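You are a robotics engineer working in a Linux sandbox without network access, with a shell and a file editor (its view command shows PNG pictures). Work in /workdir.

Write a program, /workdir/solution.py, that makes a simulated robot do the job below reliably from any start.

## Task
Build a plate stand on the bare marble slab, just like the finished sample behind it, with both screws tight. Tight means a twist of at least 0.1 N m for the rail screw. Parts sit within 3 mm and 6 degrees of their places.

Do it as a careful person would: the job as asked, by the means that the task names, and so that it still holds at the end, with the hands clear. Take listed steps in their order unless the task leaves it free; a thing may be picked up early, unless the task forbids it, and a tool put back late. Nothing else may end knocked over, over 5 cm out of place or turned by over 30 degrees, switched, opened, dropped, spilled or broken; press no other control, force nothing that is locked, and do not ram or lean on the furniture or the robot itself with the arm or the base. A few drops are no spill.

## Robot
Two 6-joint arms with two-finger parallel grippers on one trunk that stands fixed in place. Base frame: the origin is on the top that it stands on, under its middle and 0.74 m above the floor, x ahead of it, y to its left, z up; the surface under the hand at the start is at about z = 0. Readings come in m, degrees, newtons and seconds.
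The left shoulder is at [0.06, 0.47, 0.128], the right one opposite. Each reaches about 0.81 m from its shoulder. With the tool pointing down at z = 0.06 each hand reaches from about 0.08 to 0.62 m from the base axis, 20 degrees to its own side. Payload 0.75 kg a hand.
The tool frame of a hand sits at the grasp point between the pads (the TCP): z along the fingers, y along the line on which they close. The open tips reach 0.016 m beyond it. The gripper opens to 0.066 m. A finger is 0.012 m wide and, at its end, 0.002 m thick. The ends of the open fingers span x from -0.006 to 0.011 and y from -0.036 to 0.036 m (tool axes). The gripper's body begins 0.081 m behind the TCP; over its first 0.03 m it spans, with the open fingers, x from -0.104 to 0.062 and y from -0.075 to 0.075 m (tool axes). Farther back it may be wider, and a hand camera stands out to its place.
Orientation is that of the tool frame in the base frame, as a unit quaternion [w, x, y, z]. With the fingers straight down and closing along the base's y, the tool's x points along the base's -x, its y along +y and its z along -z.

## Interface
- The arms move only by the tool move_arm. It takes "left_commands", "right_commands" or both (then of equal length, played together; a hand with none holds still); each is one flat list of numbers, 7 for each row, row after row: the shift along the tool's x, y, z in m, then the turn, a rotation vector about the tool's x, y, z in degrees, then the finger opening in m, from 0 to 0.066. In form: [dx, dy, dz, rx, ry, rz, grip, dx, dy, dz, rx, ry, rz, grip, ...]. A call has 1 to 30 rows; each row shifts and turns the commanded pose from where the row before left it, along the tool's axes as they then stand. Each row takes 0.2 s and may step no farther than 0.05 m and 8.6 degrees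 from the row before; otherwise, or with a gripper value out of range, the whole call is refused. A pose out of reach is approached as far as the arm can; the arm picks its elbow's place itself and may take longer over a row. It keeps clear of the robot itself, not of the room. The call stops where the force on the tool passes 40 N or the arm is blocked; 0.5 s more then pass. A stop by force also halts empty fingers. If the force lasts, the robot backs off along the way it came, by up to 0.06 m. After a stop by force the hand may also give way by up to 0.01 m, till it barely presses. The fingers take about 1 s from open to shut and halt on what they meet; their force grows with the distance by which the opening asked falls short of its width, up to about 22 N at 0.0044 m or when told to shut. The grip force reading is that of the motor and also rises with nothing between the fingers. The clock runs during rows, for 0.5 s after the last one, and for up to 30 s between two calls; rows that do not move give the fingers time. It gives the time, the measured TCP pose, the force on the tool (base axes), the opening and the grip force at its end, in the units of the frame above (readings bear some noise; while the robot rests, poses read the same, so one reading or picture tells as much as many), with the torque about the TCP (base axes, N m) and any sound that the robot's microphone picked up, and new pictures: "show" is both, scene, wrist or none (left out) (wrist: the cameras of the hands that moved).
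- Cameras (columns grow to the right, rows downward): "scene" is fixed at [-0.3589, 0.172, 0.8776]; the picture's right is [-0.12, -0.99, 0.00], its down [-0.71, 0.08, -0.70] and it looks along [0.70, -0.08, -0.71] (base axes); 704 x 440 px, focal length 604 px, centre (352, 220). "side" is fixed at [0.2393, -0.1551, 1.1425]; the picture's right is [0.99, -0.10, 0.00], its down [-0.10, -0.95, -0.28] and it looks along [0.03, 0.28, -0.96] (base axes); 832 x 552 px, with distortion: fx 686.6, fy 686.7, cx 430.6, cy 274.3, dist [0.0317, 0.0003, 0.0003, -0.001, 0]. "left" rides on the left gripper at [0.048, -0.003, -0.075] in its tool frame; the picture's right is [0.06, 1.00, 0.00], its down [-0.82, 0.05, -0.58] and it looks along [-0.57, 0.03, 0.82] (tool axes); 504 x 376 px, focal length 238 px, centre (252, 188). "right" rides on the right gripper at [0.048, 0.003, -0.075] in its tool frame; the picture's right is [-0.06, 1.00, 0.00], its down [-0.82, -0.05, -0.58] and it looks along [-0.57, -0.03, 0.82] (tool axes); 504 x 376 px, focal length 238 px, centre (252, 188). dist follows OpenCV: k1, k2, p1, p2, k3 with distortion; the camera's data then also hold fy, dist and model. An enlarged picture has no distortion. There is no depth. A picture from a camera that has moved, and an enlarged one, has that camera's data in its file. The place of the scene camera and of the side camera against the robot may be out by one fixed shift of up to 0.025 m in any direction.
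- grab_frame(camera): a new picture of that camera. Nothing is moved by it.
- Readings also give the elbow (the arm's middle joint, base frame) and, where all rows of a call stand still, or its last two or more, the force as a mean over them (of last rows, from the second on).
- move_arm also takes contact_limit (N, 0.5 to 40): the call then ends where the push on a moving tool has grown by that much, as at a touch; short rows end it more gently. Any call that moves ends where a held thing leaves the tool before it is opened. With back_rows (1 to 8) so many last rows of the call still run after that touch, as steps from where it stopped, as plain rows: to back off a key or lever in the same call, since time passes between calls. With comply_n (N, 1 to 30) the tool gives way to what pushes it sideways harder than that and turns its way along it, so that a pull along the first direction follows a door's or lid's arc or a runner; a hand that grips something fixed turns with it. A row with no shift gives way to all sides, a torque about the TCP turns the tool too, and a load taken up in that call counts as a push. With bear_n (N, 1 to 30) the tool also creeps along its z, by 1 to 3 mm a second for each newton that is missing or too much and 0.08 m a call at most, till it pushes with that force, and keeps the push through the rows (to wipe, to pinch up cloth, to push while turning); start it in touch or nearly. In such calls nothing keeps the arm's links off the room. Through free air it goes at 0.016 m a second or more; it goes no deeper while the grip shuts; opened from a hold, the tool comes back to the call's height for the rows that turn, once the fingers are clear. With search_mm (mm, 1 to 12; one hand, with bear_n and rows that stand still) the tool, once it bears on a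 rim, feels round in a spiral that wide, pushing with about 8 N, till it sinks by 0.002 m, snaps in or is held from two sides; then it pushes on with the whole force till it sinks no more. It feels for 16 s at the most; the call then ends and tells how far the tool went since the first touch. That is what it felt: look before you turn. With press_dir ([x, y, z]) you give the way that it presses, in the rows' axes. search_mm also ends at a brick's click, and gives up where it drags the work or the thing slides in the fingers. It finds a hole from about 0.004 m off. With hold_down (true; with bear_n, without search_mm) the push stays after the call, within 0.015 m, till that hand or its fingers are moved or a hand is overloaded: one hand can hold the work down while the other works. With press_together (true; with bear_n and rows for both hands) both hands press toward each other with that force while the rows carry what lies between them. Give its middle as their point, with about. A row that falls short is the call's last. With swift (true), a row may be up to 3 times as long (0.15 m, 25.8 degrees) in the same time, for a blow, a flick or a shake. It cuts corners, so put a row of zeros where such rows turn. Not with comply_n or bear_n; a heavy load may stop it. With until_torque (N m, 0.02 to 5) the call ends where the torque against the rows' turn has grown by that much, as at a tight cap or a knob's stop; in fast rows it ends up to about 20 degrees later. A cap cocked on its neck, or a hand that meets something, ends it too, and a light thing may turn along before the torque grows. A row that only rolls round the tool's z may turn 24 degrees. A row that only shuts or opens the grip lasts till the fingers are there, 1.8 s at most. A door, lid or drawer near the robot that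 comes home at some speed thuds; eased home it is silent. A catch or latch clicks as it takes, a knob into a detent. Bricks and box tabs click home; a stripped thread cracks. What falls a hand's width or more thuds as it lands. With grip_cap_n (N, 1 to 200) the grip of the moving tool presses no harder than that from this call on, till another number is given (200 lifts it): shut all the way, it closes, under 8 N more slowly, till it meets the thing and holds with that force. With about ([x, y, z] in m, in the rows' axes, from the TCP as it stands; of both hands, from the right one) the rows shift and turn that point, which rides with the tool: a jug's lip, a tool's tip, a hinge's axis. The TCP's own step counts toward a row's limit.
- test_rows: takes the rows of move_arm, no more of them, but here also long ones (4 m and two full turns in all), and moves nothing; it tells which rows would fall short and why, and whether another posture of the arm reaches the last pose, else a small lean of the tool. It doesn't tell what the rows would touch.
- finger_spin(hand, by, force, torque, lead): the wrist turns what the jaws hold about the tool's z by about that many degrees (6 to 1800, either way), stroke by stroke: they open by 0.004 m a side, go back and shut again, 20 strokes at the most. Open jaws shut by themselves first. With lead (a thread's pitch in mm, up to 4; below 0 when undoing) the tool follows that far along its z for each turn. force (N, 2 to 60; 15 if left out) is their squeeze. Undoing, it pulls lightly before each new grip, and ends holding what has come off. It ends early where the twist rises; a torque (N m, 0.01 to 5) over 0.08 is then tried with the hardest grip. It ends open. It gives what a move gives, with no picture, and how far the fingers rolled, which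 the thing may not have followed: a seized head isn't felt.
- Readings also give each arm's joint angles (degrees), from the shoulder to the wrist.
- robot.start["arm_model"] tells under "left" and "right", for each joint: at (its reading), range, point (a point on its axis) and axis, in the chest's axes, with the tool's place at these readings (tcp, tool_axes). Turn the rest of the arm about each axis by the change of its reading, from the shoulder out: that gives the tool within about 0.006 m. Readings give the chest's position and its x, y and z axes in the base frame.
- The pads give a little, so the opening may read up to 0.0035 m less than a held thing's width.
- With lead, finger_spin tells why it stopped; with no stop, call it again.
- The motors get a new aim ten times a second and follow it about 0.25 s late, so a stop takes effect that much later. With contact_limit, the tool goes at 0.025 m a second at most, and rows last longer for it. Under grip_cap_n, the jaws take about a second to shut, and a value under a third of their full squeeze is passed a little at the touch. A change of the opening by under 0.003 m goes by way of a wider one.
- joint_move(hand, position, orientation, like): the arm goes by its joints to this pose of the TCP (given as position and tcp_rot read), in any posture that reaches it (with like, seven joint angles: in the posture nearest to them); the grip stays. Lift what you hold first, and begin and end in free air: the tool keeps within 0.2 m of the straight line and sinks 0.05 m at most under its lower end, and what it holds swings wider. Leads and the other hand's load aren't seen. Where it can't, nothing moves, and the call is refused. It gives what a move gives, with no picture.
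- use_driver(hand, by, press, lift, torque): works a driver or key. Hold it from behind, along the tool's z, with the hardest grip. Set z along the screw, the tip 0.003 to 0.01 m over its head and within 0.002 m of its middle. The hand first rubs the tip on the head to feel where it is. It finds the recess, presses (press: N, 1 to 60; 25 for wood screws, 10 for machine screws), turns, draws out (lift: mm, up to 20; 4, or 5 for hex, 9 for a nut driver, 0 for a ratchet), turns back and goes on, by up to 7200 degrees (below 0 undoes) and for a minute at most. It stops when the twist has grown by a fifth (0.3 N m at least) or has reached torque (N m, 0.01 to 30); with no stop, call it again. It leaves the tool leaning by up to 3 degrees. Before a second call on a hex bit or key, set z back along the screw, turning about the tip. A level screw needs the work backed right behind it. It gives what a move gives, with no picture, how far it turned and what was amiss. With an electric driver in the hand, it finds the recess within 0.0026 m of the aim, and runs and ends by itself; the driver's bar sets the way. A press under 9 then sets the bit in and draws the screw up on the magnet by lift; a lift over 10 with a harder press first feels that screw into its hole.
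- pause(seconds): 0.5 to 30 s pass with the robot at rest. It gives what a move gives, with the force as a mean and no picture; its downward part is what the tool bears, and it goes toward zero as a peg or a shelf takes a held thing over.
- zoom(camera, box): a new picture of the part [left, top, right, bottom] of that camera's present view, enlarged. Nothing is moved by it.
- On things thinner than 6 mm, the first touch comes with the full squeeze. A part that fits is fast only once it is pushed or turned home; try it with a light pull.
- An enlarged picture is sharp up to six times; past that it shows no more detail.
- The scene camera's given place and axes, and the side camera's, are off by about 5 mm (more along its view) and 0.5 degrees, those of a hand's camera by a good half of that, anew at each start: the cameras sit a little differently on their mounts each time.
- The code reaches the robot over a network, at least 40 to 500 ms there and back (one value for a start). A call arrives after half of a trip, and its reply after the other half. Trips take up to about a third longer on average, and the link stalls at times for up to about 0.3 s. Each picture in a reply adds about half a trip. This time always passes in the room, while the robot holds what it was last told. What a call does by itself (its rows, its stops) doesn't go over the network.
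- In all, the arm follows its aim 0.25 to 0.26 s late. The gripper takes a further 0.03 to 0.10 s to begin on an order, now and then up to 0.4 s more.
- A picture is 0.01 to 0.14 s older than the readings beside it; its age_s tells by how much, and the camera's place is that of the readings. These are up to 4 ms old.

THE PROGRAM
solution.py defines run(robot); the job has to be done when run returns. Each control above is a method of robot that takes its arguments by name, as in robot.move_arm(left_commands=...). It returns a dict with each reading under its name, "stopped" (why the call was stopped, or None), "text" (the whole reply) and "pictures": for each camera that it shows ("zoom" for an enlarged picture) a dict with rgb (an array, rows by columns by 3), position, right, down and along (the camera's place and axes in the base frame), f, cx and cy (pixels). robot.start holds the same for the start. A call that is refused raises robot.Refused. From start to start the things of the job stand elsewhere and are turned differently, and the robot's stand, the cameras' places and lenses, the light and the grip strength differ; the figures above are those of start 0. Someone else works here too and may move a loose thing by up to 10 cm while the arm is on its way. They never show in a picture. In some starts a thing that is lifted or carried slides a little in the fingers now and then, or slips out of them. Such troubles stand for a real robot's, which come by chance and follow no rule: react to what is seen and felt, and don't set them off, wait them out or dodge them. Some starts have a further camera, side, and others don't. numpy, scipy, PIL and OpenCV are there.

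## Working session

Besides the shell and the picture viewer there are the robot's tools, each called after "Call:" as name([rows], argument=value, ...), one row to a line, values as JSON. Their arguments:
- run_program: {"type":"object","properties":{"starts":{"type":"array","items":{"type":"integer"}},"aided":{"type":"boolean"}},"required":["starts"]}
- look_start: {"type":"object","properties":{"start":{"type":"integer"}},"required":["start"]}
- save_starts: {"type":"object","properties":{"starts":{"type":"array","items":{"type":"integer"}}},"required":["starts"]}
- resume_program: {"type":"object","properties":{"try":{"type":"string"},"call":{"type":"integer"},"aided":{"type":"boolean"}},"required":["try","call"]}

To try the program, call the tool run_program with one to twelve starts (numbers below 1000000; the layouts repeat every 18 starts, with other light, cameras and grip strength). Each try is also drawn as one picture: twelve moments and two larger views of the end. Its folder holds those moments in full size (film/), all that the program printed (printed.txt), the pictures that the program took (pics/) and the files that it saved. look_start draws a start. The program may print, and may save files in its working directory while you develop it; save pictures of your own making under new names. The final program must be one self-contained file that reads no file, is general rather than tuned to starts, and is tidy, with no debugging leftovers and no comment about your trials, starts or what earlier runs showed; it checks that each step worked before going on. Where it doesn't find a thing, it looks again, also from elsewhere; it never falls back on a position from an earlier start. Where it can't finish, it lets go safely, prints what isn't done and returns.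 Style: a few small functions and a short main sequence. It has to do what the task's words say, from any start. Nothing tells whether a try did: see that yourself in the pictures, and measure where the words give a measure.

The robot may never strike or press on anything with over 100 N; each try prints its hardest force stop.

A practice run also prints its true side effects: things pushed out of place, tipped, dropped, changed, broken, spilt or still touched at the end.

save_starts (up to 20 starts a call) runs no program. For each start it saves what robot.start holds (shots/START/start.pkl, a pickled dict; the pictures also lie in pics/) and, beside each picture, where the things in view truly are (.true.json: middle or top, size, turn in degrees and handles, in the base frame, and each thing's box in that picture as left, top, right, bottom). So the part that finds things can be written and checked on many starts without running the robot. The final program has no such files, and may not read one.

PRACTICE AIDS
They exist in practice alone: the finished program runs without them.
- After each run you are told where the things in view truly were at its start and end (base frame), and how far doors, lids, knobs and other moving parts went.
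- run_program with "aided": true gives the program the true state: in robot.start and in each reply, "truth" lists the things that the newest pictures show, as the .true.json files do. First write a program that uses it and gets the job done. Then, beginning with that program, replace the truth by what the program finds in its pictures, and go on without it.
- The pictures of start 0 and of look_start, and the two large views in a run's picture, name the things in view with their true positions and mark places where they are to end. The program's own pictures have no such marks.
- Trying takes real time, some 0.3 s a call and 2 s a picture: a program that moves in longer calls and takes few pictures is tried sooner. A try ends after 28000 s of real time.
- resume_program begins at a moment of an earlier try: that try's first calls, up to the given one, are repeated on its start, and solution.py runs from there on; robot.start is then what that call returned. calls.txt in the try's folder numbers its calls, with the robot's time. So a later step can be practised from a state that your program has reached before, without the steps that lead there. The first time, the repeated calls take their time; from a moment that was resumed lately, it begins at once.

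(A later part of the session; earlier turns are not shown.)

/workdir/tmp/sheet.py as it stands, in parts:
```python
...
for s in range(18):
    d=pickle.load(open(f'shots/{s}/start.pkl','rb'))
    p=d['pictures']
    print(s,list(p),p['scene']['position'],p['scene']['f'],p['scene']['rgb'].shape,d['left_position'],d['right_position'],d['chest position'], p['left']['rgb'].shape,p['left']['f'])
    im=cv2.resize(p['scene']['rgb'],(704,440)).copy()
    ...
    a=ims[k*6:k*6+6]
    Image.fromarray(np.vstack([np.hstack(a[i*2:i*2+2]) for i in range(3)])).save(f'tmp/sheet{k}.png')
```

View /workdir/tmp/sheet0.png

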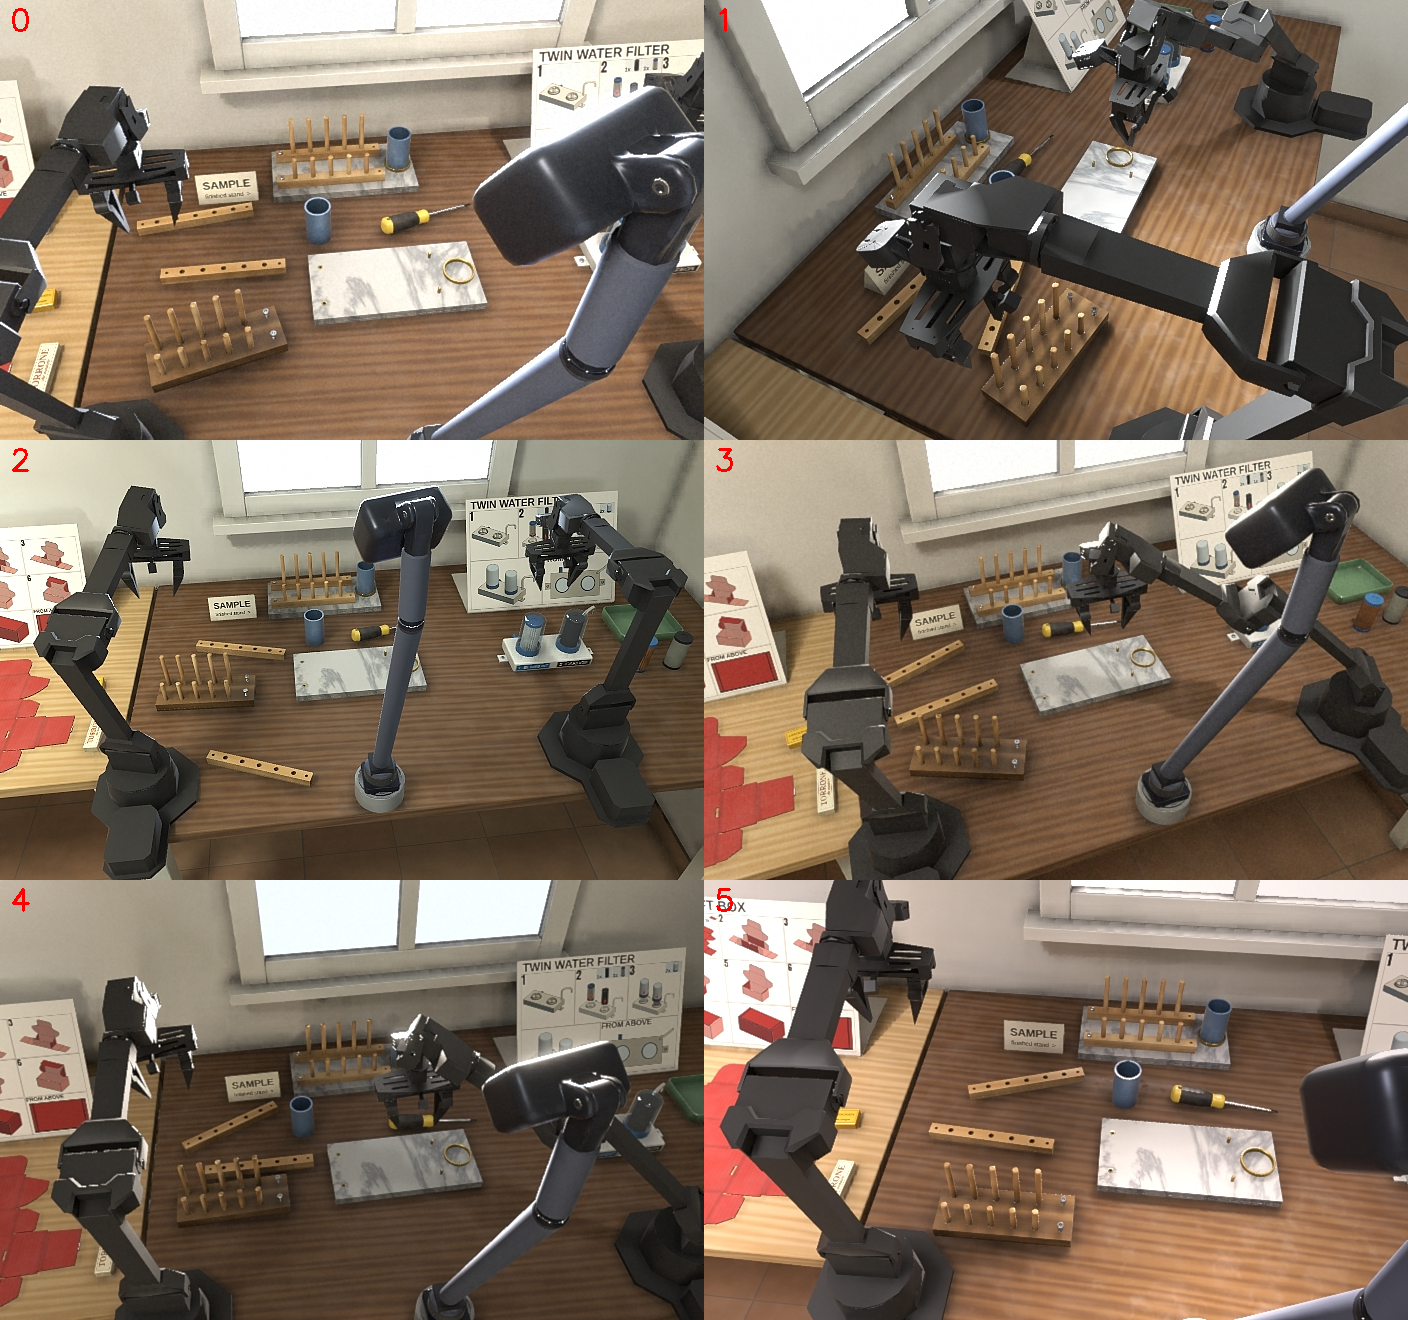

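View /workdir/tmp/sheet1.png

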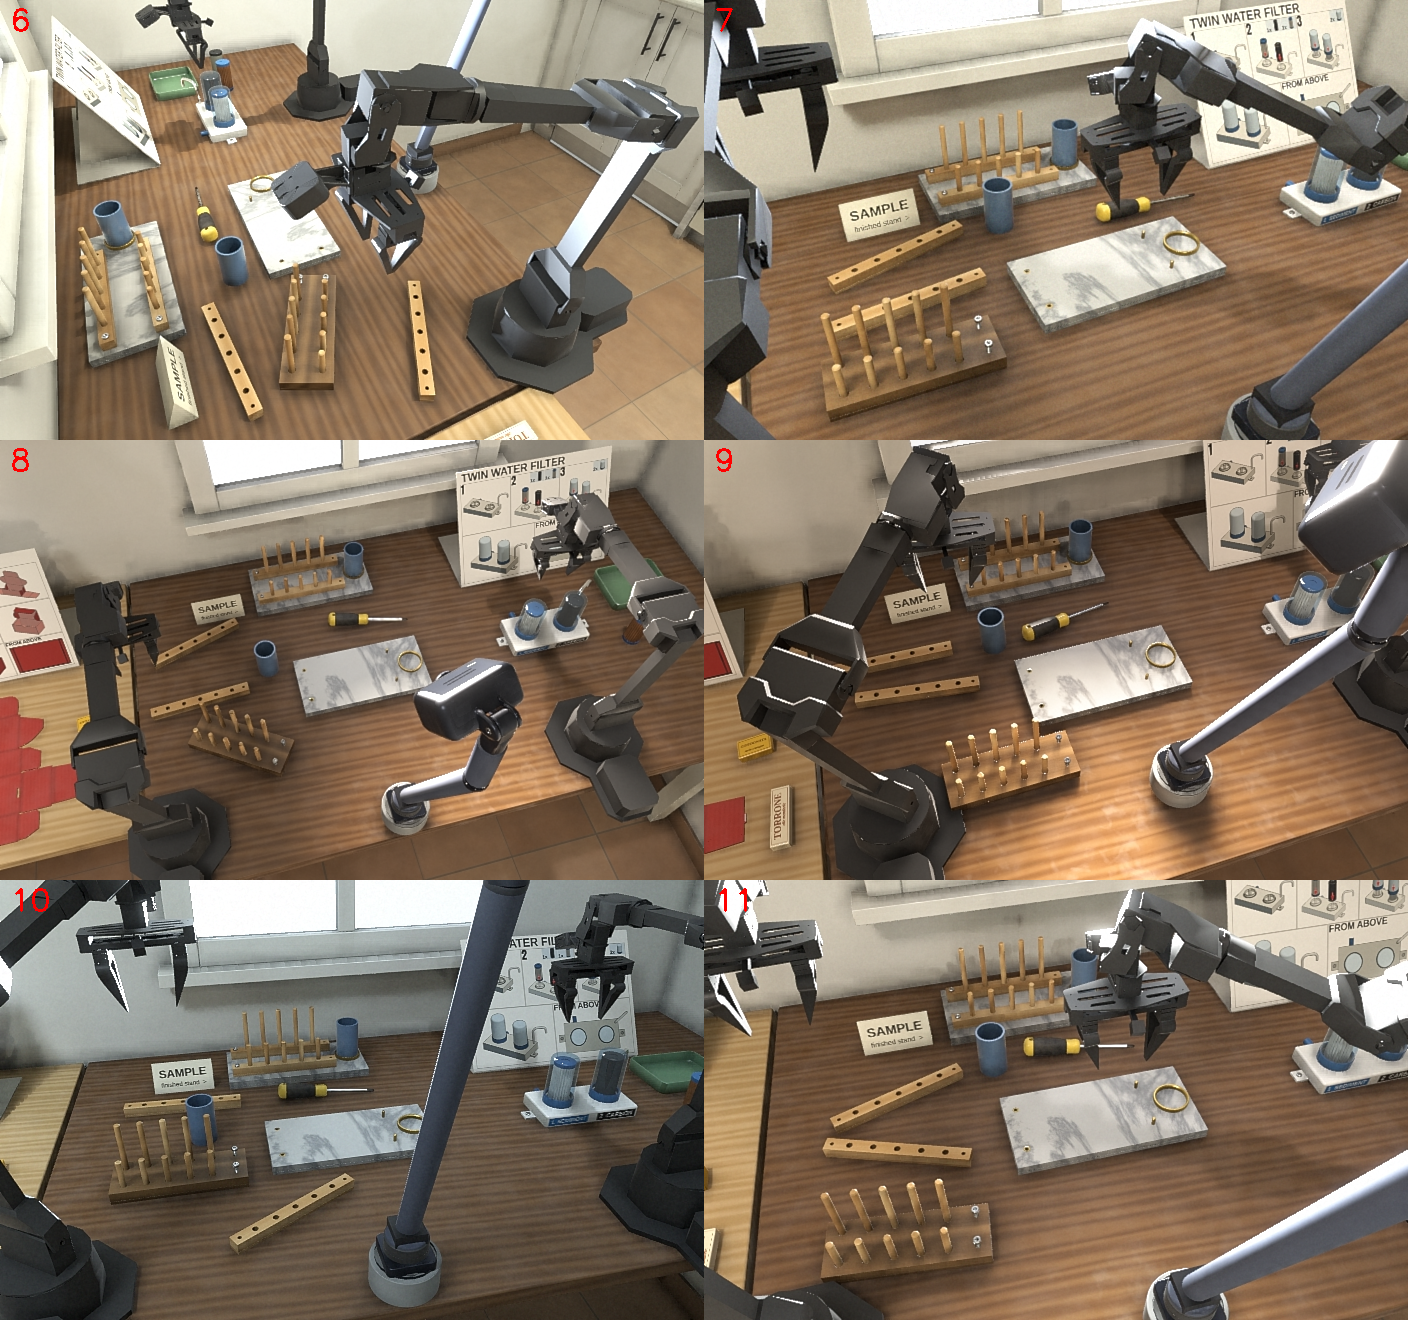

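View /workdir/tmp/sheet2.png

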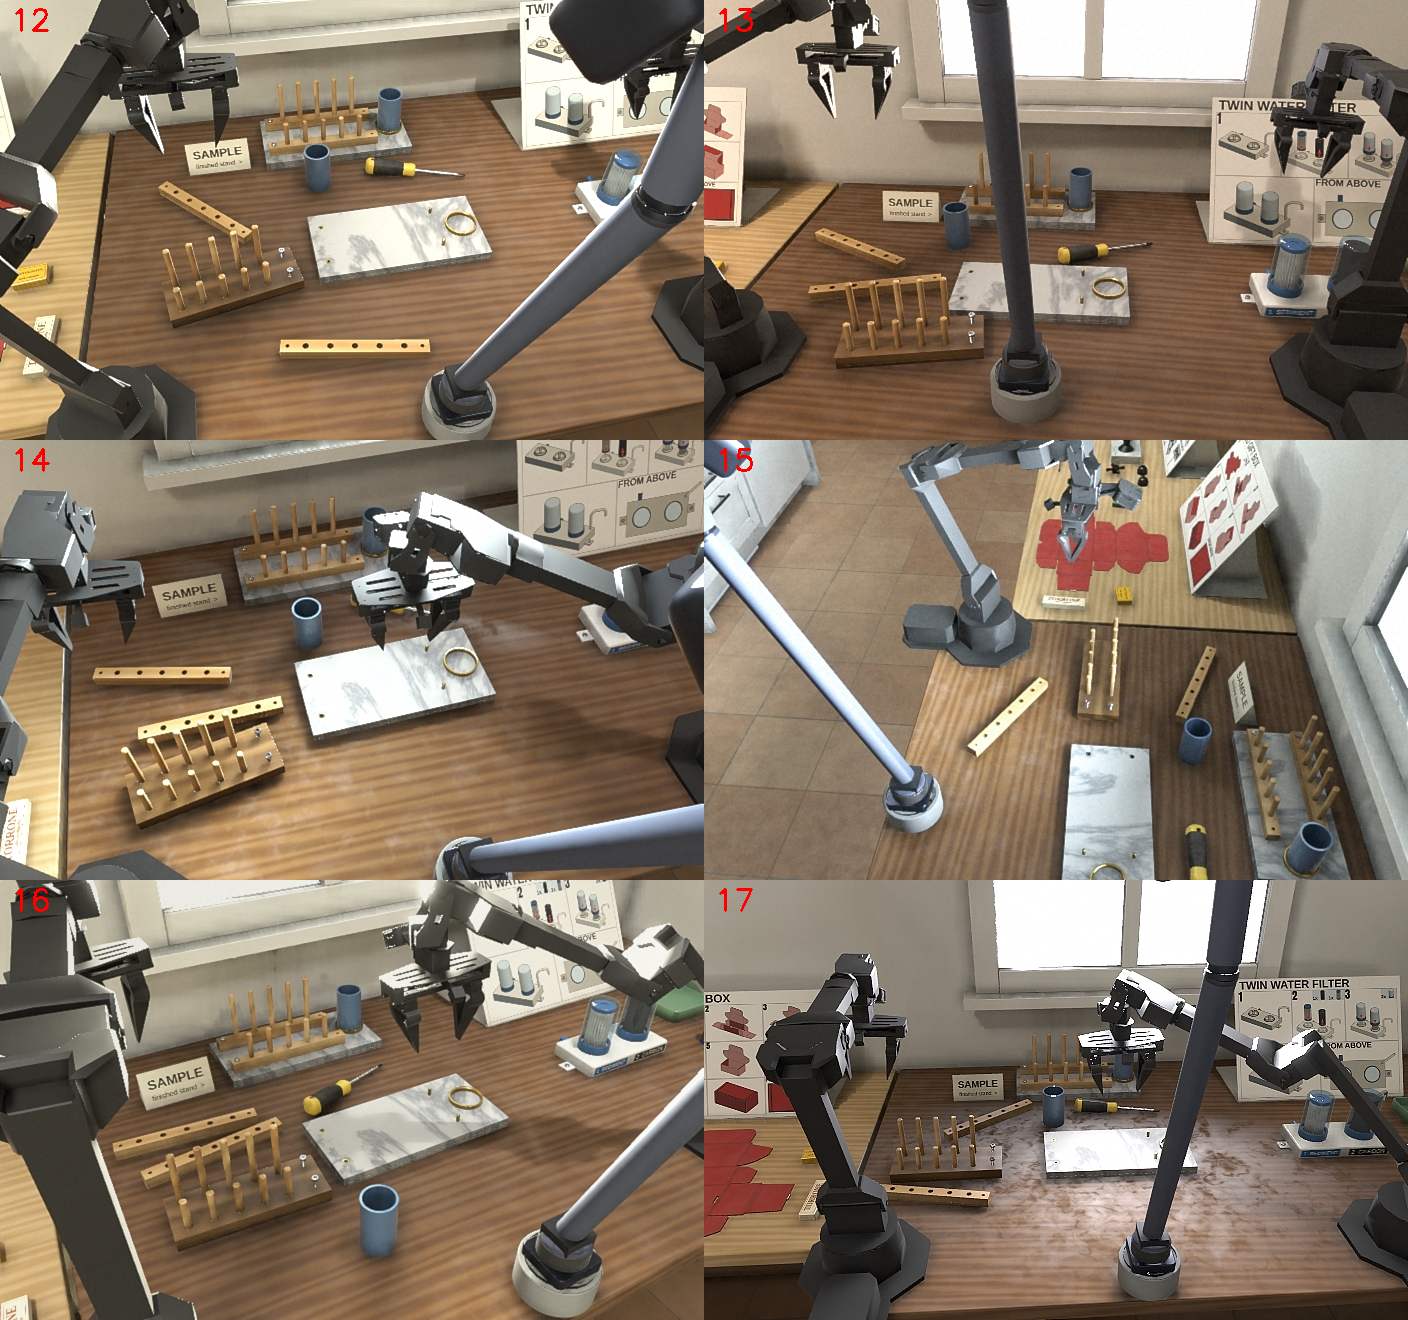

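```bash
cd /workdir; cat > tmp/sheet2.py <<'E'
import pickle,numpy as np,cv2,json
from PIL import Image
ims=[]
for s in range(18):
    d=pickle.load(open(f'shots/{s}/start.pkl','rb'))
    p=d['pictures']
    print(s,p['side']['position'],p['side']['f'],p['side']['rgb'].shape)
    im=cv2.resize(p['side']['rgb'],(624,414)).copy()
    cv2.putText(im,str(s),(10,30),0,1,(255,0,0),2)
    ims.append(im)
    th={}
    for c in ['scene','side','left','right']:
        for t in json.load(open(f'shots/{s}/pics/000_{c}.true.json'))['things']:
            th[(t['name'],tuple(t['centre']))]=t
    for k,t in th.items():
        if 'peg' in k[0] or 'filter' in k[0]: continue
        print('    ',k,t['yaw'],t['size'])
for k in range(2):
    a=ims[k*9:k*9+9]
    Image.fromarray(np.vstack([np.hstack(a[i*3:i*3+3]) for i in range(3)])).save(f'tmp/sheet{k}.png')
E
python3 tmp/sheet2.py
```

```text
0 [ 0.2393 -0.1551  1.1425] 686.6 (552, 832, 3)
     ('beech rail', (0.41, 0.314, 0.01)) 90.0 [0.23, 0.022, 0.02]
     ('beech rail', (0.556, 0.374, 0.01)) -83.0 [0.23, 0.022, 0.02]
     ('cutlery beaker', (0.487, 0.129, 0.043)) -62.0 [0.05, 0.05, 0.085]
     ('rail screw', (0.243, 0.225, 0.022)) 104.0 [0.011, 0.011, 0.032]
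     ('rail screw', (0.289, 0.236, 0.022)) 104.0 [0.011, 0.011, 0.032]
1 [ 0.3287 -0.1142  1.3197] 750.2 (552, 832, 3)
     ('beech rail', (0.41, 0.288, 0.01)) -79.0 [0.23, 0.022, 0.02]
     ('beech rail', (0.561, 0.346, 0.01)) -100.0 [0.23, 0.022, 0.02]
     ('cutlery beaker', (0.512, 0.102, 0.043)) -29.0 [0.05, 0.05, 0.085]
     ('rail screw', (0.254, 0.271, 0.022)) 79.0 [0.011, 0.011, 0.032]
     ('rail screw', (0.301, 0.262, 0.022)) 79.0 [0.011, 0.011, 0.032]
     ('bare marble slab', (0.35, 0.0, 0.016)) -90.0 [0.31, 0.15, 0.032]
2 [ 0.16   -0.2713  1.0682] 736.3 (552, 832, 3)
     ('beech rail', (0.082, 0.241, 0.01)) -112.0 [0.23, 0.022, 0.02]
     ('beech rail', (0.464, 0.287, 0.01)) -106.0 [0.23, 0.022, 0.02]
     ('cutlery beaker', (0.491, 0.096, 0.043)) 83.0 [0.05, 0.05, 0.085]
     ('rail screw', (0.29, 0.27, 0.022)) 87.0 [0.011, 0.011, 0.032]
     ('rail screw', (0.338, 0.268, 0.022)) 87.0 [0.011, 0.011, 0.032]
3 [0.2677 0.2822 0.9996] 601.0 (552, 832, 3)
     ('beech rail', (0.369, 0.336, 0.01)) -80.0 [0.23, 0.022, 0.02]
     ('beech rail', (0.501, 0.375, 0.01)) -70.0 [0.23, 0.022, 0.02]
     ('cutlery beaker', (0.537, 0.137, 0.043)) 82.0 [0.05, 0.05, 0.085]
     ('rail screw', (0.154, 0.245, 0.022)) 68.0 [0.011, 0.011, 0.032]
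     ('rail screw', (0.199, 0.227, 0.022)) 68.0 [0.011, 0.011, 0.032]
     ('bare marble slab', (0.35, 0.0, 0.016)) -90.0 [0.31, 0.15, 0.032]
4 [0.6337 0.0716 0.9307] 721.5 (552, 832, 3)
     ('beech rail', (0.39, 0.305, 0.01)) -90.0 [0.23, 0.022, 0.02]
     ('beech rail', (0.515, 0.365, 0.01)) 116.0 [0.23, 0.022, 0.02]
     ('cutlery beaker', (0.491, 0.203, 0.043)) 139.0 [0.05, 0.05, 0.085]
     ('rail screw', (0.287, 0.266, 0.022)) 91.0 [0.011, 0.011, 0.032]
     ('rail screw', (0.335, 0.268, 0.022)) 91.0 [0.011, 0.011, 0.032]
     ('bare marble slab', (0.35, 0.0, 0.016)) -90.0 [0.31, 0.15, 0.032]
5 [0.2386 0.0999 1.098 ] 545.9 (552, 832, 3)
     ('beech rail', (0.361, 0.354, 0.01)) -94.0 [0.23, 0.022, 0.02]
     ('beech rail', (0.505, 0.309, 0.01)) -71.0 [0.23, 0.022, 0.02]
     ('cutlery beaker', (0.491, 0.115, 0.043)) -62.0 [0.05, 0.05, 0.085]
     ('rail screw', (0.181, 0.209, 0.022)) 91.0 [0.011, 0.011, 0.032]
     ('rail screw', (0.229, 0.209, 0.022)) 91.0 [0.011, 0.011, 0.032]
6 [0.0398 0.1425 1.0884] 685.4 (552, 832, 3)
     ('beech rail', (0.236, 0.393, 0.01)) 64.0 [0.23, 0.022, 0.02]
     ('beech rail', (0.539, 0.296, 0.01)) -85.0 [0.23, 0.022, 0.02]
     ('cutlery beaker', (0.483, 0.119, 0.043)) -61.0 [0.05, 0.05, 0.085]
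     ('rail screw', (0.337, 0.224, 0.022)) 65.0 [0.011, 0.011, 0.032]
     ('rail screw', (0.38, 0.203, 0.022)) 65.0 [0.011, 0.011, 0.032]
7 [ 0.5239 -0.1007  0.9053] 727.1 (552, 832, 3)
     ('beech rail', (0.524, 0.302, 0.01)) 107.0 [0.23, 0.022, 0.02]
     ('beech rail', (0.404, 0.311, 0.01)) -83.0 [0.23, 0.022, 0.02]
     ('cutlery beaker', (0.545, 0.123, 0.043)) 69.0 [0.05, 0.05, 0.085]
     ('rail screw', (0.259, 0.243, 0.022)) 88.0 [0.011, 0.011, 0.032]
     ('rail screw', (0.307, 0.241, 0.022)) 88.0 [0.011, 0.011, 0.032]
     ('bare marble slab', (0.35, 0.0, 0.016)) -90.0 [0.31, 0.15, 0.032]
8 [0.251  0.007  1.1354] 523.7 (552, 832, 3)
     ('beech rail', (0.374, 0.387, 0.01)) 94.0 [0.23, 0.022, 0.02]
     ('beech rail', (0.543, 0.38, 0.01)) -71.0 [0.23, 0.022, 0.02]
     ('cutlery beaker', (0.43, 0.216, 0.043)) 29.0 [0.05, 0.05, 0.085]
     ('rail screw', (0.168, 0.245, 0.022)) 57.0 [0.011, 0.011, 0.032]
     ('rail screw', (0.209, 0.219, 0.022)) 57.0 [0.011, 0.011, 0.032]
9 [ 0.2842 -0.3339  1.1006] 750.2 (552, 832, 3)
     ('beech rail', (0.312, 0.397, 0.01)) -97.0 [0.23, 0.022, 0.02]
     ('beech rail', (0.402, 0.431, 0.01)) -92.0 [0.23, 0.022, 0.02]
     ('cutlery beaker', (0.389, 0.232, 0.043)) -122.0 [0.05, 0.05, 0.085]
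     ('rail screw', (0.077, 0.177, 0.022)) 91.0 [0.011, 0.011, 0.032]
     ('rail screw', (0.125, 0.177, 0.022)) 91.0 [0.011, 0.011, 0.032]
10 [ 0.5486 -0.0274  1.1033] 750.2 (552, 832, 3)
     ('beech rail', (0.163, 0.13, 0.01)) -60.0 [0.23, 0.022, 0.02]
     ('beech rail', (0.531, 0.31, 0.01)) -92.0 [0.23, 0.022, 0.02]
     ('cutlery beaker', (0.414, 0.271, 0.043)) 158.0 [0.05, 0.05, 0.085]
     ('rail screw', (0.271, 0.216, 0.022)) 90.0 [0.011, 0.011, 0.032]
     ('rail screw', (0.319, 0.216, 0.022)) 90.0 [0.011, 0.011, 0.032]
11 [0.4103 0.1719 0.9678] 623.3 (552, 832, 3)
     ('beech rail', (0.357, 0.329, 0.01)) -110.0 [0.23, 0.022, 0.02]
     ('beech rail', (0.476, 0.318, 0.01)) -70.0 [0.23, 0.022, 0.02]
     ('cutlery beaker', (0.518, 0.149, 0.043)) -29.0 [0.05, 0.05, 0.085]
     ('rail screw', (0.159, 0.234, 0.022)) 84.0 [0.011, 0.011, 0.032]
     ('rail screw', (0.207, 0.229, 0.022)) 84.0 [0.011, 0.011, 0.032]
     ('bare marble slab', (0.35, 0.0, 0.016)) -90.0 [0.31, 0.15, 0.032]
12 [ 0.3038 -0.0864  1.1015] 750.2 (552, 832, 3)
     ('beech rail', (0.483, 0.345, 0.01)) 42.0 [0.23, 0.022, 0.02]
     ('beech rail', (0.129, 0.123, 0.01)) 79.0 [0.23, 0.022, 0.02]
     ('cutlery beaker', (0.531, 0.118, 0.043)) 162.0 [0.05, 0.05, 0.085]
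     ('rail screw', (0.286, 0.203, 0.022)) 101.0 [0.011, 0.011, 0.032]
     ('rail screw', (0.333, 0.212, 0.022)) 101.0 [0.011, 0.011, 0.032]
13 [ 0.0076 -0.189   1.0904] 750.2 (552, 832, 3)
     ('beech rail', (0.241, 0.297, 0.01)) 104.0 [0.23, 0.022, 0.02]
     ('beech rail', (0.369, 0.375, 0.01)) 62.0 [0.23, 0.022, 0.02]
     ('cutlery beaker', (0.419, 0.185, 0.043)) 97.0 [0.05, 0.05, 0.085]
     ('rail screw', (0.092, 0.095, 0.022)) 100.0 [0.011, 0.011, 0.032]
     ('rail screw', (0.139, 0.103, 0.022)) 100.0 [0.011, 0.011, 0.032]
14 [ 0.2756 -0.1242  0.9512] 750.2 (552, 832, 3)
     ('beech rail', (0.35, 0.306, 0.01)) -90.0 [0.23, 0.022, 0.02]
     ('beech rail', (0.462, 0.376, 0.01)) 75.0 [0.23, 0.022, 0.02]
     ('cutlery beaker', (0.483, 0.117, 0.043)) -61.0 [0.05, 0.05, 0.085]
     ('rail screw', (0.248, 0.23, 0.022)) 100.0 [0.011, 0.011, 0.032]
     ('rail screw', (0.295, 0.238, 0.022)) 100.0 [0.011, 0.011, 0.032]
     ('bare marble slab', (0.35, 0.0, 0.016)) -90.0 [0.31, 0.15, 0.032]
15 [ 0.112  -0.0466  1.1277] 579.4 (552, 832, 3)
     ('beech rail', (0.144, 0.225, 0.01)) 58.0 [0.23, 0.022, 0.02]
     ('beech rail', (0.536, 0.348, 0.01)) 68.0 [0.23, 0.022, 0.02]
     ('cutlery beaker', (0.509, 0.159, 0.043)) 107.0 [0.05, 0.05, 0.085]
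     ('rail screw', (0.301, 0.251, 0.022)) 88.0 [0.011, 0.011, 0.032]
     ('rail screw', (0.349, 0.249, 0.022)) 88.0 [0.011, 0.011, 0.032]
16 [0.3904 0.1669 0.9857] 527.5 (552, 832, 3)
     ('beech rail', (0.434, 0.301, 0.01)) -83.0 [0.23, 0.022, 0.02]
     ('beech rail', (0.498, 0.327, 0.01)) -95.0 [0.23, 0.022, 0.02]
     ('cutlery beaker', (0.161, 0.162, 0.043)) -171.0 [0.05, 0.05, 0.085]
     ('rail screw', (0.279, 0.199, 0.022)) 87.0 [0.011, 0.011, 0.032]
     ('rail screw', (0.327, 0.196, 0.022)) 87.0 [0.011, 0.011, 0.032]
     ('bare marble slab', (0.35, 0.0, 0.016)) -90.0 [0.31, 0.15, 0.032]
17 [0.3181 0.2242 0.9908] 550.2 (552, 832, 3)
     ('beech rail', (0.226, 0.381, 0.01)) -100.0 [0.23, 0.022, 0.02]
     ('beech rail', (0.498, 0.278, 0.01)) -56.0 [0.23, 0.022, 0.02]
     ('cutlery beaker', (0.491, 0.129, 0.043)) -168.0 [0.05, 0.05, 0.085]
     ('rail screw', (0.304, 0.264, 0.022)) 91.0 [0.011, 0.011, 0.032]
     ('rail screw', (0.352, 0.265, 0.022)) 91.0 [0.011, 0.011, 0.032]
     ('bare marble slab', (0.35, 0.0, 0.016)) -90.0 [0.31, 0.15, 0.032]
```

View /workdir/tmp/sheet0.png

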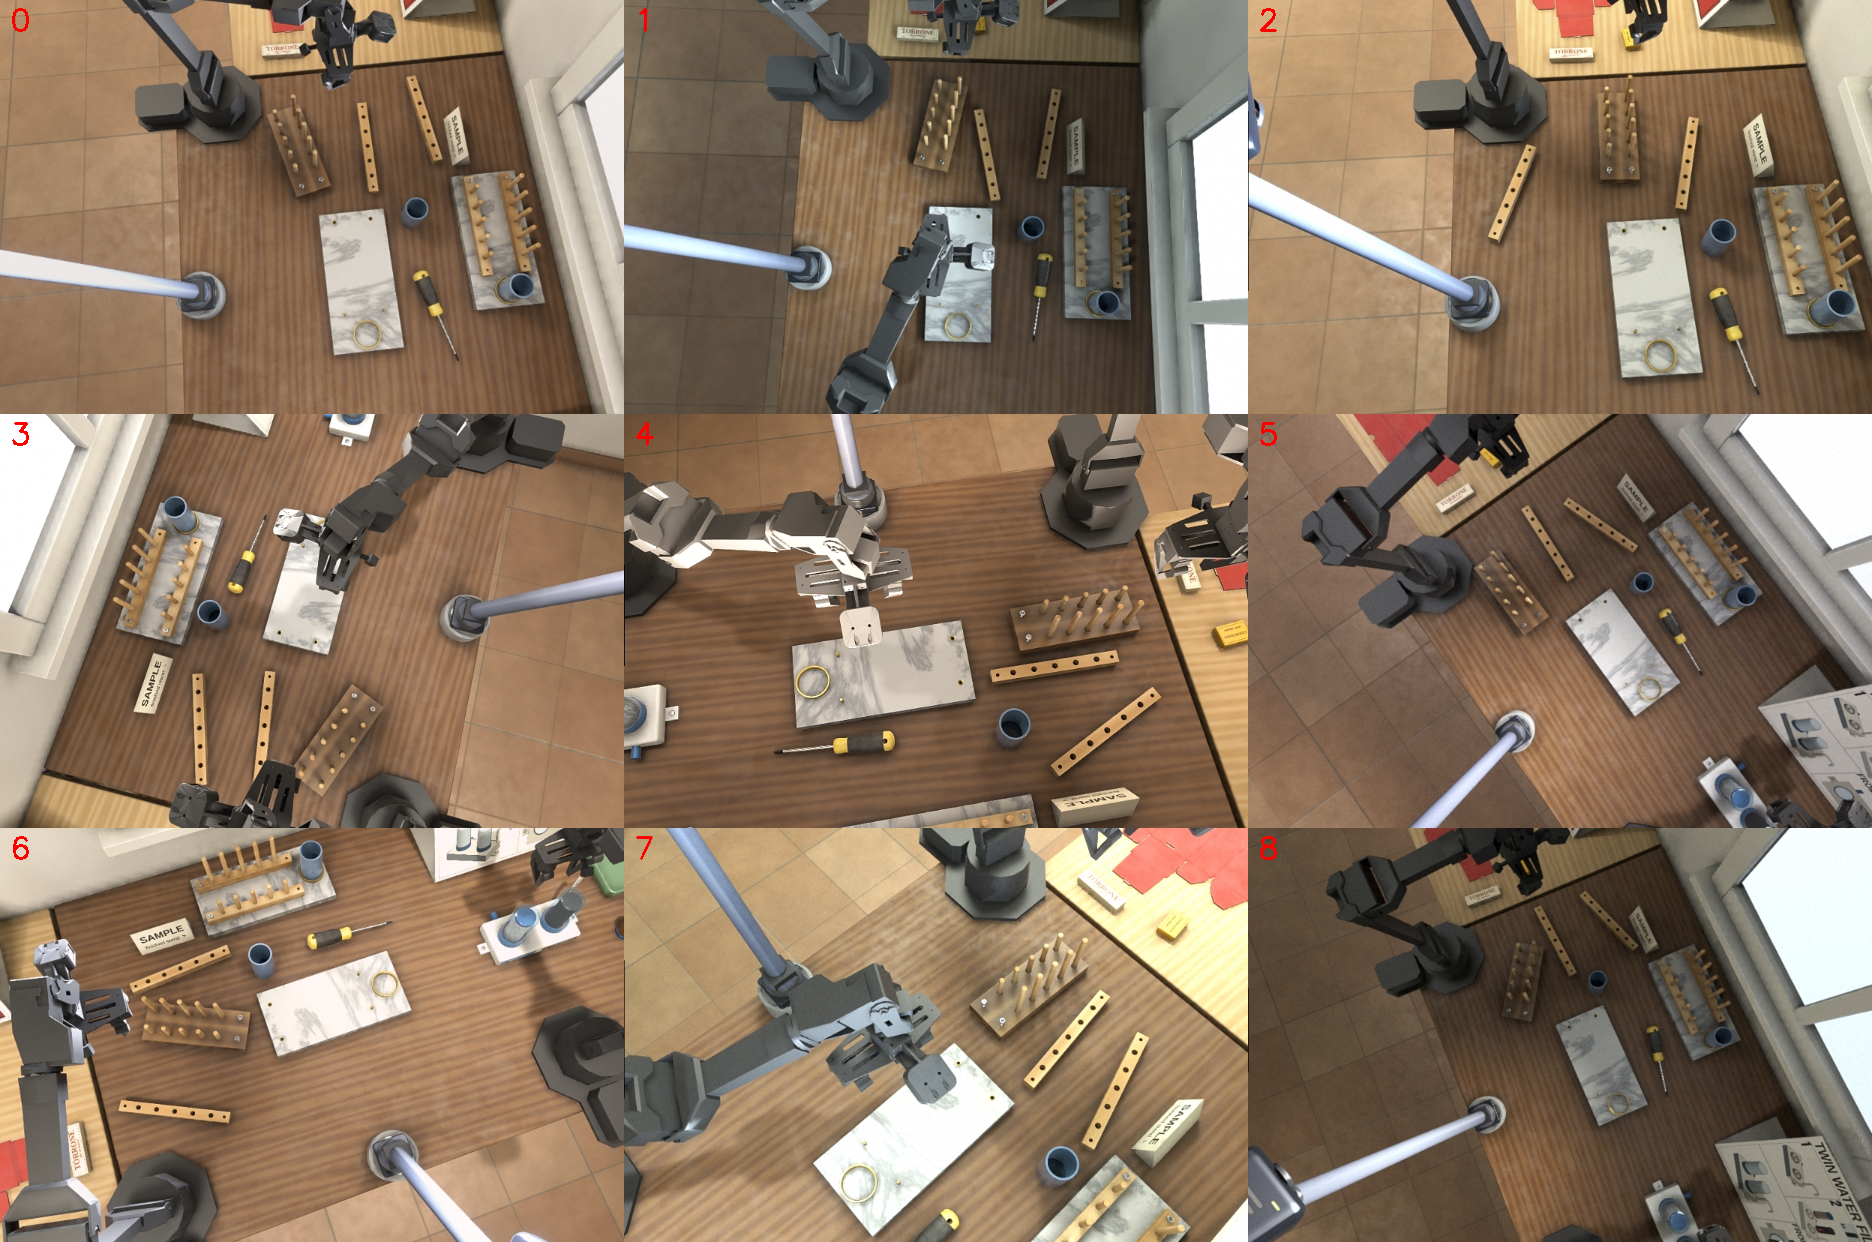

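```bash
cd /workdir; cat > solution.py <<'E'
import numpy as np, pickle
from scipy.spatial.transform import Rotation as Rot
def pose(r,h):
    q=r[h+'_tcp_rot']; return np.array(r[h+'_position']),Rot.from_quat([q[1],q[2],q[3],q[0]]).as_matrix()
def rows(p0,R0,p1,R1,g):
    rv=Rot.from_matrix(R0.T@R1).as_rotvec()
    n=int(max(1,np.ceil(np.linalg.norm(p1-p0)/0.04),np.ceil(np.degrees(np.linalg.norm(rv))/8)))
    out=[];R=R0
    for i in range(n):
        out+=list(R.T@(p1-p0)/n)+list(np.degrees(rv)/n)+[g]
        R=R@Rot.from_rotvec(rv/n).as_matrix()
    return [float(x) for x in out]
def ori(yaw,pitch):
    return Rot.from_euler('z',yaw,degrees=True).as_matrix()@Rot.from_euler('y',-pitch,degrees=True).as_matrix()@np.diag([-1.,1,-1])
def run(robot):
    r=robot.start
    print(r.get('truth'))
    for box in ([600,210,740,420],[600,220,720,300],[420,270,550,480],[470,130,520,200],[350,120,450,270]):
        z=robot.zoom(camera='side',box=box); print(z['text'],{k:(v if k!='rgb' else v.shape) for k,v in z['pictures']['zoom'].items()})
    z=robot.zoom(camera='scene',box=[265,105,425,205])
    z=robot.zoom(camera='scene',box=[235,290,295,350])
    p,R=pose(r,'left')
    for P,y,pi in [((0.33,0.30,0.2),0,0),((0.33,0.30,0.2),0,-25),((0.40,0.31,0.10),0,0),((0.33,0.15,0.2),-45,0),((0.35,0.1,0.10),-45,0),((0.35,-0.04,0.12),-60,20),((0.35,0.1,0.2),-45,10),((0.57,0.16,0.2),-30,30),((0.3,0.25,0.2),-45,0),((0.27,0.22,0.13),-45,0)]:
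        p1,R1=np.array(P),ori(y,pi)
        c=rows(p,R,p1,R1,0.066)
        print(robot.test_rows(left_commands=c)['text'])
        r=robot.move_arm(left_commands=c,show='wrist')
        p,R=p1,R1
        pm,Rm=pose(r,'left')
        print(P,y,pi,'err',np.round((pm-p)*1000,1),np.round(Rot.from_matrix(Rm@R.T).as_rotvec(degrees=True),2))
        print(r['text'])
        print([t for t in r.get('truth',[]) if 'peg' not in t['name']])
    z=robot.zoom(camera='left',box=[168,100,336,226]); print(z['text'],{k:(v if k!='rgb' else v.shape) for k,v in z['pictures']['zoom'].items()})
    z=robot.zoom(camera='left',box=[0,0,504,376]); print(z['text'],{k:(v if k!='rgb' else v.shape) for k,v in z['pictures']['zoom'].items()})
    z=robot.zoom(camera='left',box=[200,0,300,300]); print(z['text'],{k:(v if k!='rgb' else v.shape) for k,v in z['pictures']['zoom'].items()})
    print(z.keys())
E
```

```text
(no output)
```

Call:
run_program(starts=[0], aided=true)

```text
start 0: the program ran to its end; ended at 20 s after 30 calls; force stops 0; side effects: none; picture: runs/002_start0/film.png
truly, at the start (base frame, m): beech rail middle [0.41, 0.314, 0.01], turned 90.0 degrees; short peg middle [0.198, 0.403, 0.039], turned 104.0 degrees; short peg middle [0.207, 0.368, 0.039], turned 104.0 degrees; short peg middle [0.216, 0.333, 0.039], turned 104.0 degrees; short peg middle [0.224, 0.298, 0.039], turned 104.0 degrees; short peg middle [0.233, 0.264, 0.039], turned 104.0 degrees; beech rail middle [0.556, 0.374, 0.01], turned -83.0 degrees; long peg middle [0.245, 0.415, 0.059], turned 104.0 degrees; long peg middle [0.254, 0.38, 0.059], turned 104.0 degrees; long peg middle [0.262, 0.345, 0.059], turned 104.0 degrees; long peg middle [0.271, 0.31, 0.059], turned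 104.0 degrees; long peg middle [0.28, 0.275, 0.059], turned 104.0 degrees; cutlery beaker middle [0.487, 0.129, 0.043], turned -62.0 degrees; rail screw middle [0.243, 0.225, 0.022], turned 104.0 degrees; rail screw middle [0.289, 0.236, 0.022], turned 104.0 degrees; filter bowl middle [0.36, -0.428, 0.08], turned -90.0 degrees
truly, at the end (base frame, m): beech rail middle [0.41, 0.314, 0.01], turned 90.0 degrees; short peg middle [0.198, 0.403, 0.039], turned 104.0 degrees; short peg middle [0.207, 0.368, 0.039], turned 104.0 degrees; short peg middle [0.216, 0.333, 0.039], turned 104.0 degrees; short peg middle [0.224, 0.298, 0.039], turned 104.0 degrees; short peg middle [0.233, 0.264, 0.039], turned 104.0 degrees; beech rail middle [0.556, 0.374, 0.01], turned -83.0 degrees; long peg middle [0.245, 0.415, 0.059], turned 104.0 degrees; long peg middle [0.254, 0.38, 0.059], turned 104.0 degrees; long peg middle [0.262, 0.345, 0.059], turned 104.0 degrees; long peg middle [0.271, 0.31, 0.059], turned 104.0 degrees; long peg middle [0.28, 0.275, 0.059], turned 104.0 degrees; cutlery beaker middle [0.487, 0.129, 0.043], turned -62.0 degrees; rail screw middle [0.243, 0.225, 0.022], turned 104.0 degrees; rail screw middle [0.289, 0.236, 0.022], turned 104.0 degrees; filter bowl middle [0.36, -0.428, 0.08], turned -90.0 degrees
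.9]
left_wrist_torque: [0.15, 0.04, 0.02]
left_opening: 0.0659
left_gripper_force: 0.1
left_joint angles: [50.4, -3.2, 0.0, 111.7, -0.6, 71.2, 5.5]
left_elbow: [0.0871, 0.4372, 0.4308]
right_position: [0.3951, -0.4705, 0.2028]
right_tcp_rot: [-0.008, 0.001, 1.0, -0.002]
right_ft_force: [0.2, -0.6, -0.1]
right_wrist_torque: [0.04, 0.04, -0.02]
right_opening: 0.0659
right_gripper_force: 0.0
right_joint angles: [0.1, -3.8, 0.0, 99.3, -0.2, 85.4, 0.1]
right_elbow: [0.1, -0.4699, 0.4311]
left joints allow a turn about the tool's z of: [180.0, -170.0]
chest position: [0.0001, 0.0001, 0.1279]
chest axes: [[1.0, 0.0, 0.0], [0.0, 1.0, 0.0], [0.0, 0.0, 1.0]]
[{'name': 'beech rail', 'centre': [0.41, 0.314, 0.01], 'size': [0.23, 0.022, 0.02], 'yaw': 90.0, 'tilt': 0, 'foot_top_z': [0.0, 0.02]}, {'name': 'beech rail', 'centre': [0.556, 0.374, 0.01], 'size': [0.23, 0.022, 0.02], 'yaw': -83.0, 'tilt': 0, 'foot_top_z': [0.0, 0.02]}, {'name': 'cutlery beaker', 'centre': [0.487, 0.129, 0.043], 'size': [0.05, 0.05, 0.085], 'yaw': -62.0, 'tilt': 0, 'foot_top_z': [0.0, 0.085]}, {'name': 'rail screw', 'centre': [0.243, 0.225, 0.022], 'size': [0.011, 0.011, 0.032], 'yaw': 104.0, 'tilt': 0, 'foot_top_z': [0.006, 0.038]}, {'name': 'rail screw', 'centre': [0.289, 0.236, 0.022], 'size': [0.011, 0.011, 0.032], 'yaw': 104.0, 'tilt': 0, 'foot_top_z': [0.006, 0.038]}, {'name': 'filter bowl', 'centre': [0.36, -0.428, 0.08], 'size': [0.059, 0.059, 0.102], 'yaw': -90.0, 'tilt': 0, 'foot_top_z': [0.028, 0.131]}]
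2.98 times; it has an f, cx and cy of its own {'position': array([0.2346, 0.2504, 0.2111]), 'right': array([0.6638, 0.7479, 0.0064]), 'down': array([ 0.6071, -0.5438,  0.5794]), 'along': array([ 0.4368, -0.3807, -0.815 ]), 'f': 711.5, 'cx': 252.0, 'cy': 262.6, 'age_s': 0.032, 'rgb': (376, 504, 3)}
1.00 times; it has an f, cx and cy of its own {'position': array([0.2346, 0.2504, 0.211 ]), 'right': array([0.6637, 0.7479, 0.0062]), 'down': array([ 0.6073, -0.5437,  0.5793]), 'along': array([ 0.4366, -0.3807, -0.8151]), 'f': 238.4, 'cx': 252.0, 'cy': 188.0, 'age_s': 0.028, 'rgb': (376, 504, 3)}
1.25 times; it has an f, cx and cy of its own {'position': array([0.2346, 0.2504, 0.211 ]), 'right': array([0.6637, 0.7479, 0.0062]), 'down': array([ 0.6073, -0.5438,  0.5792]), 'along': array([ 0.4365, -0.3806, -0.8151]), 'f': 298.8, 'cx': 254.5, 'cy': 235.6, 'age_s': 0.047, 'rgb': (376, 504, 3)}
dict_keys(['stopped', 'text', '1.25 times; it has an f, cx and cy of its own', 'truth', 'pictures'])
```

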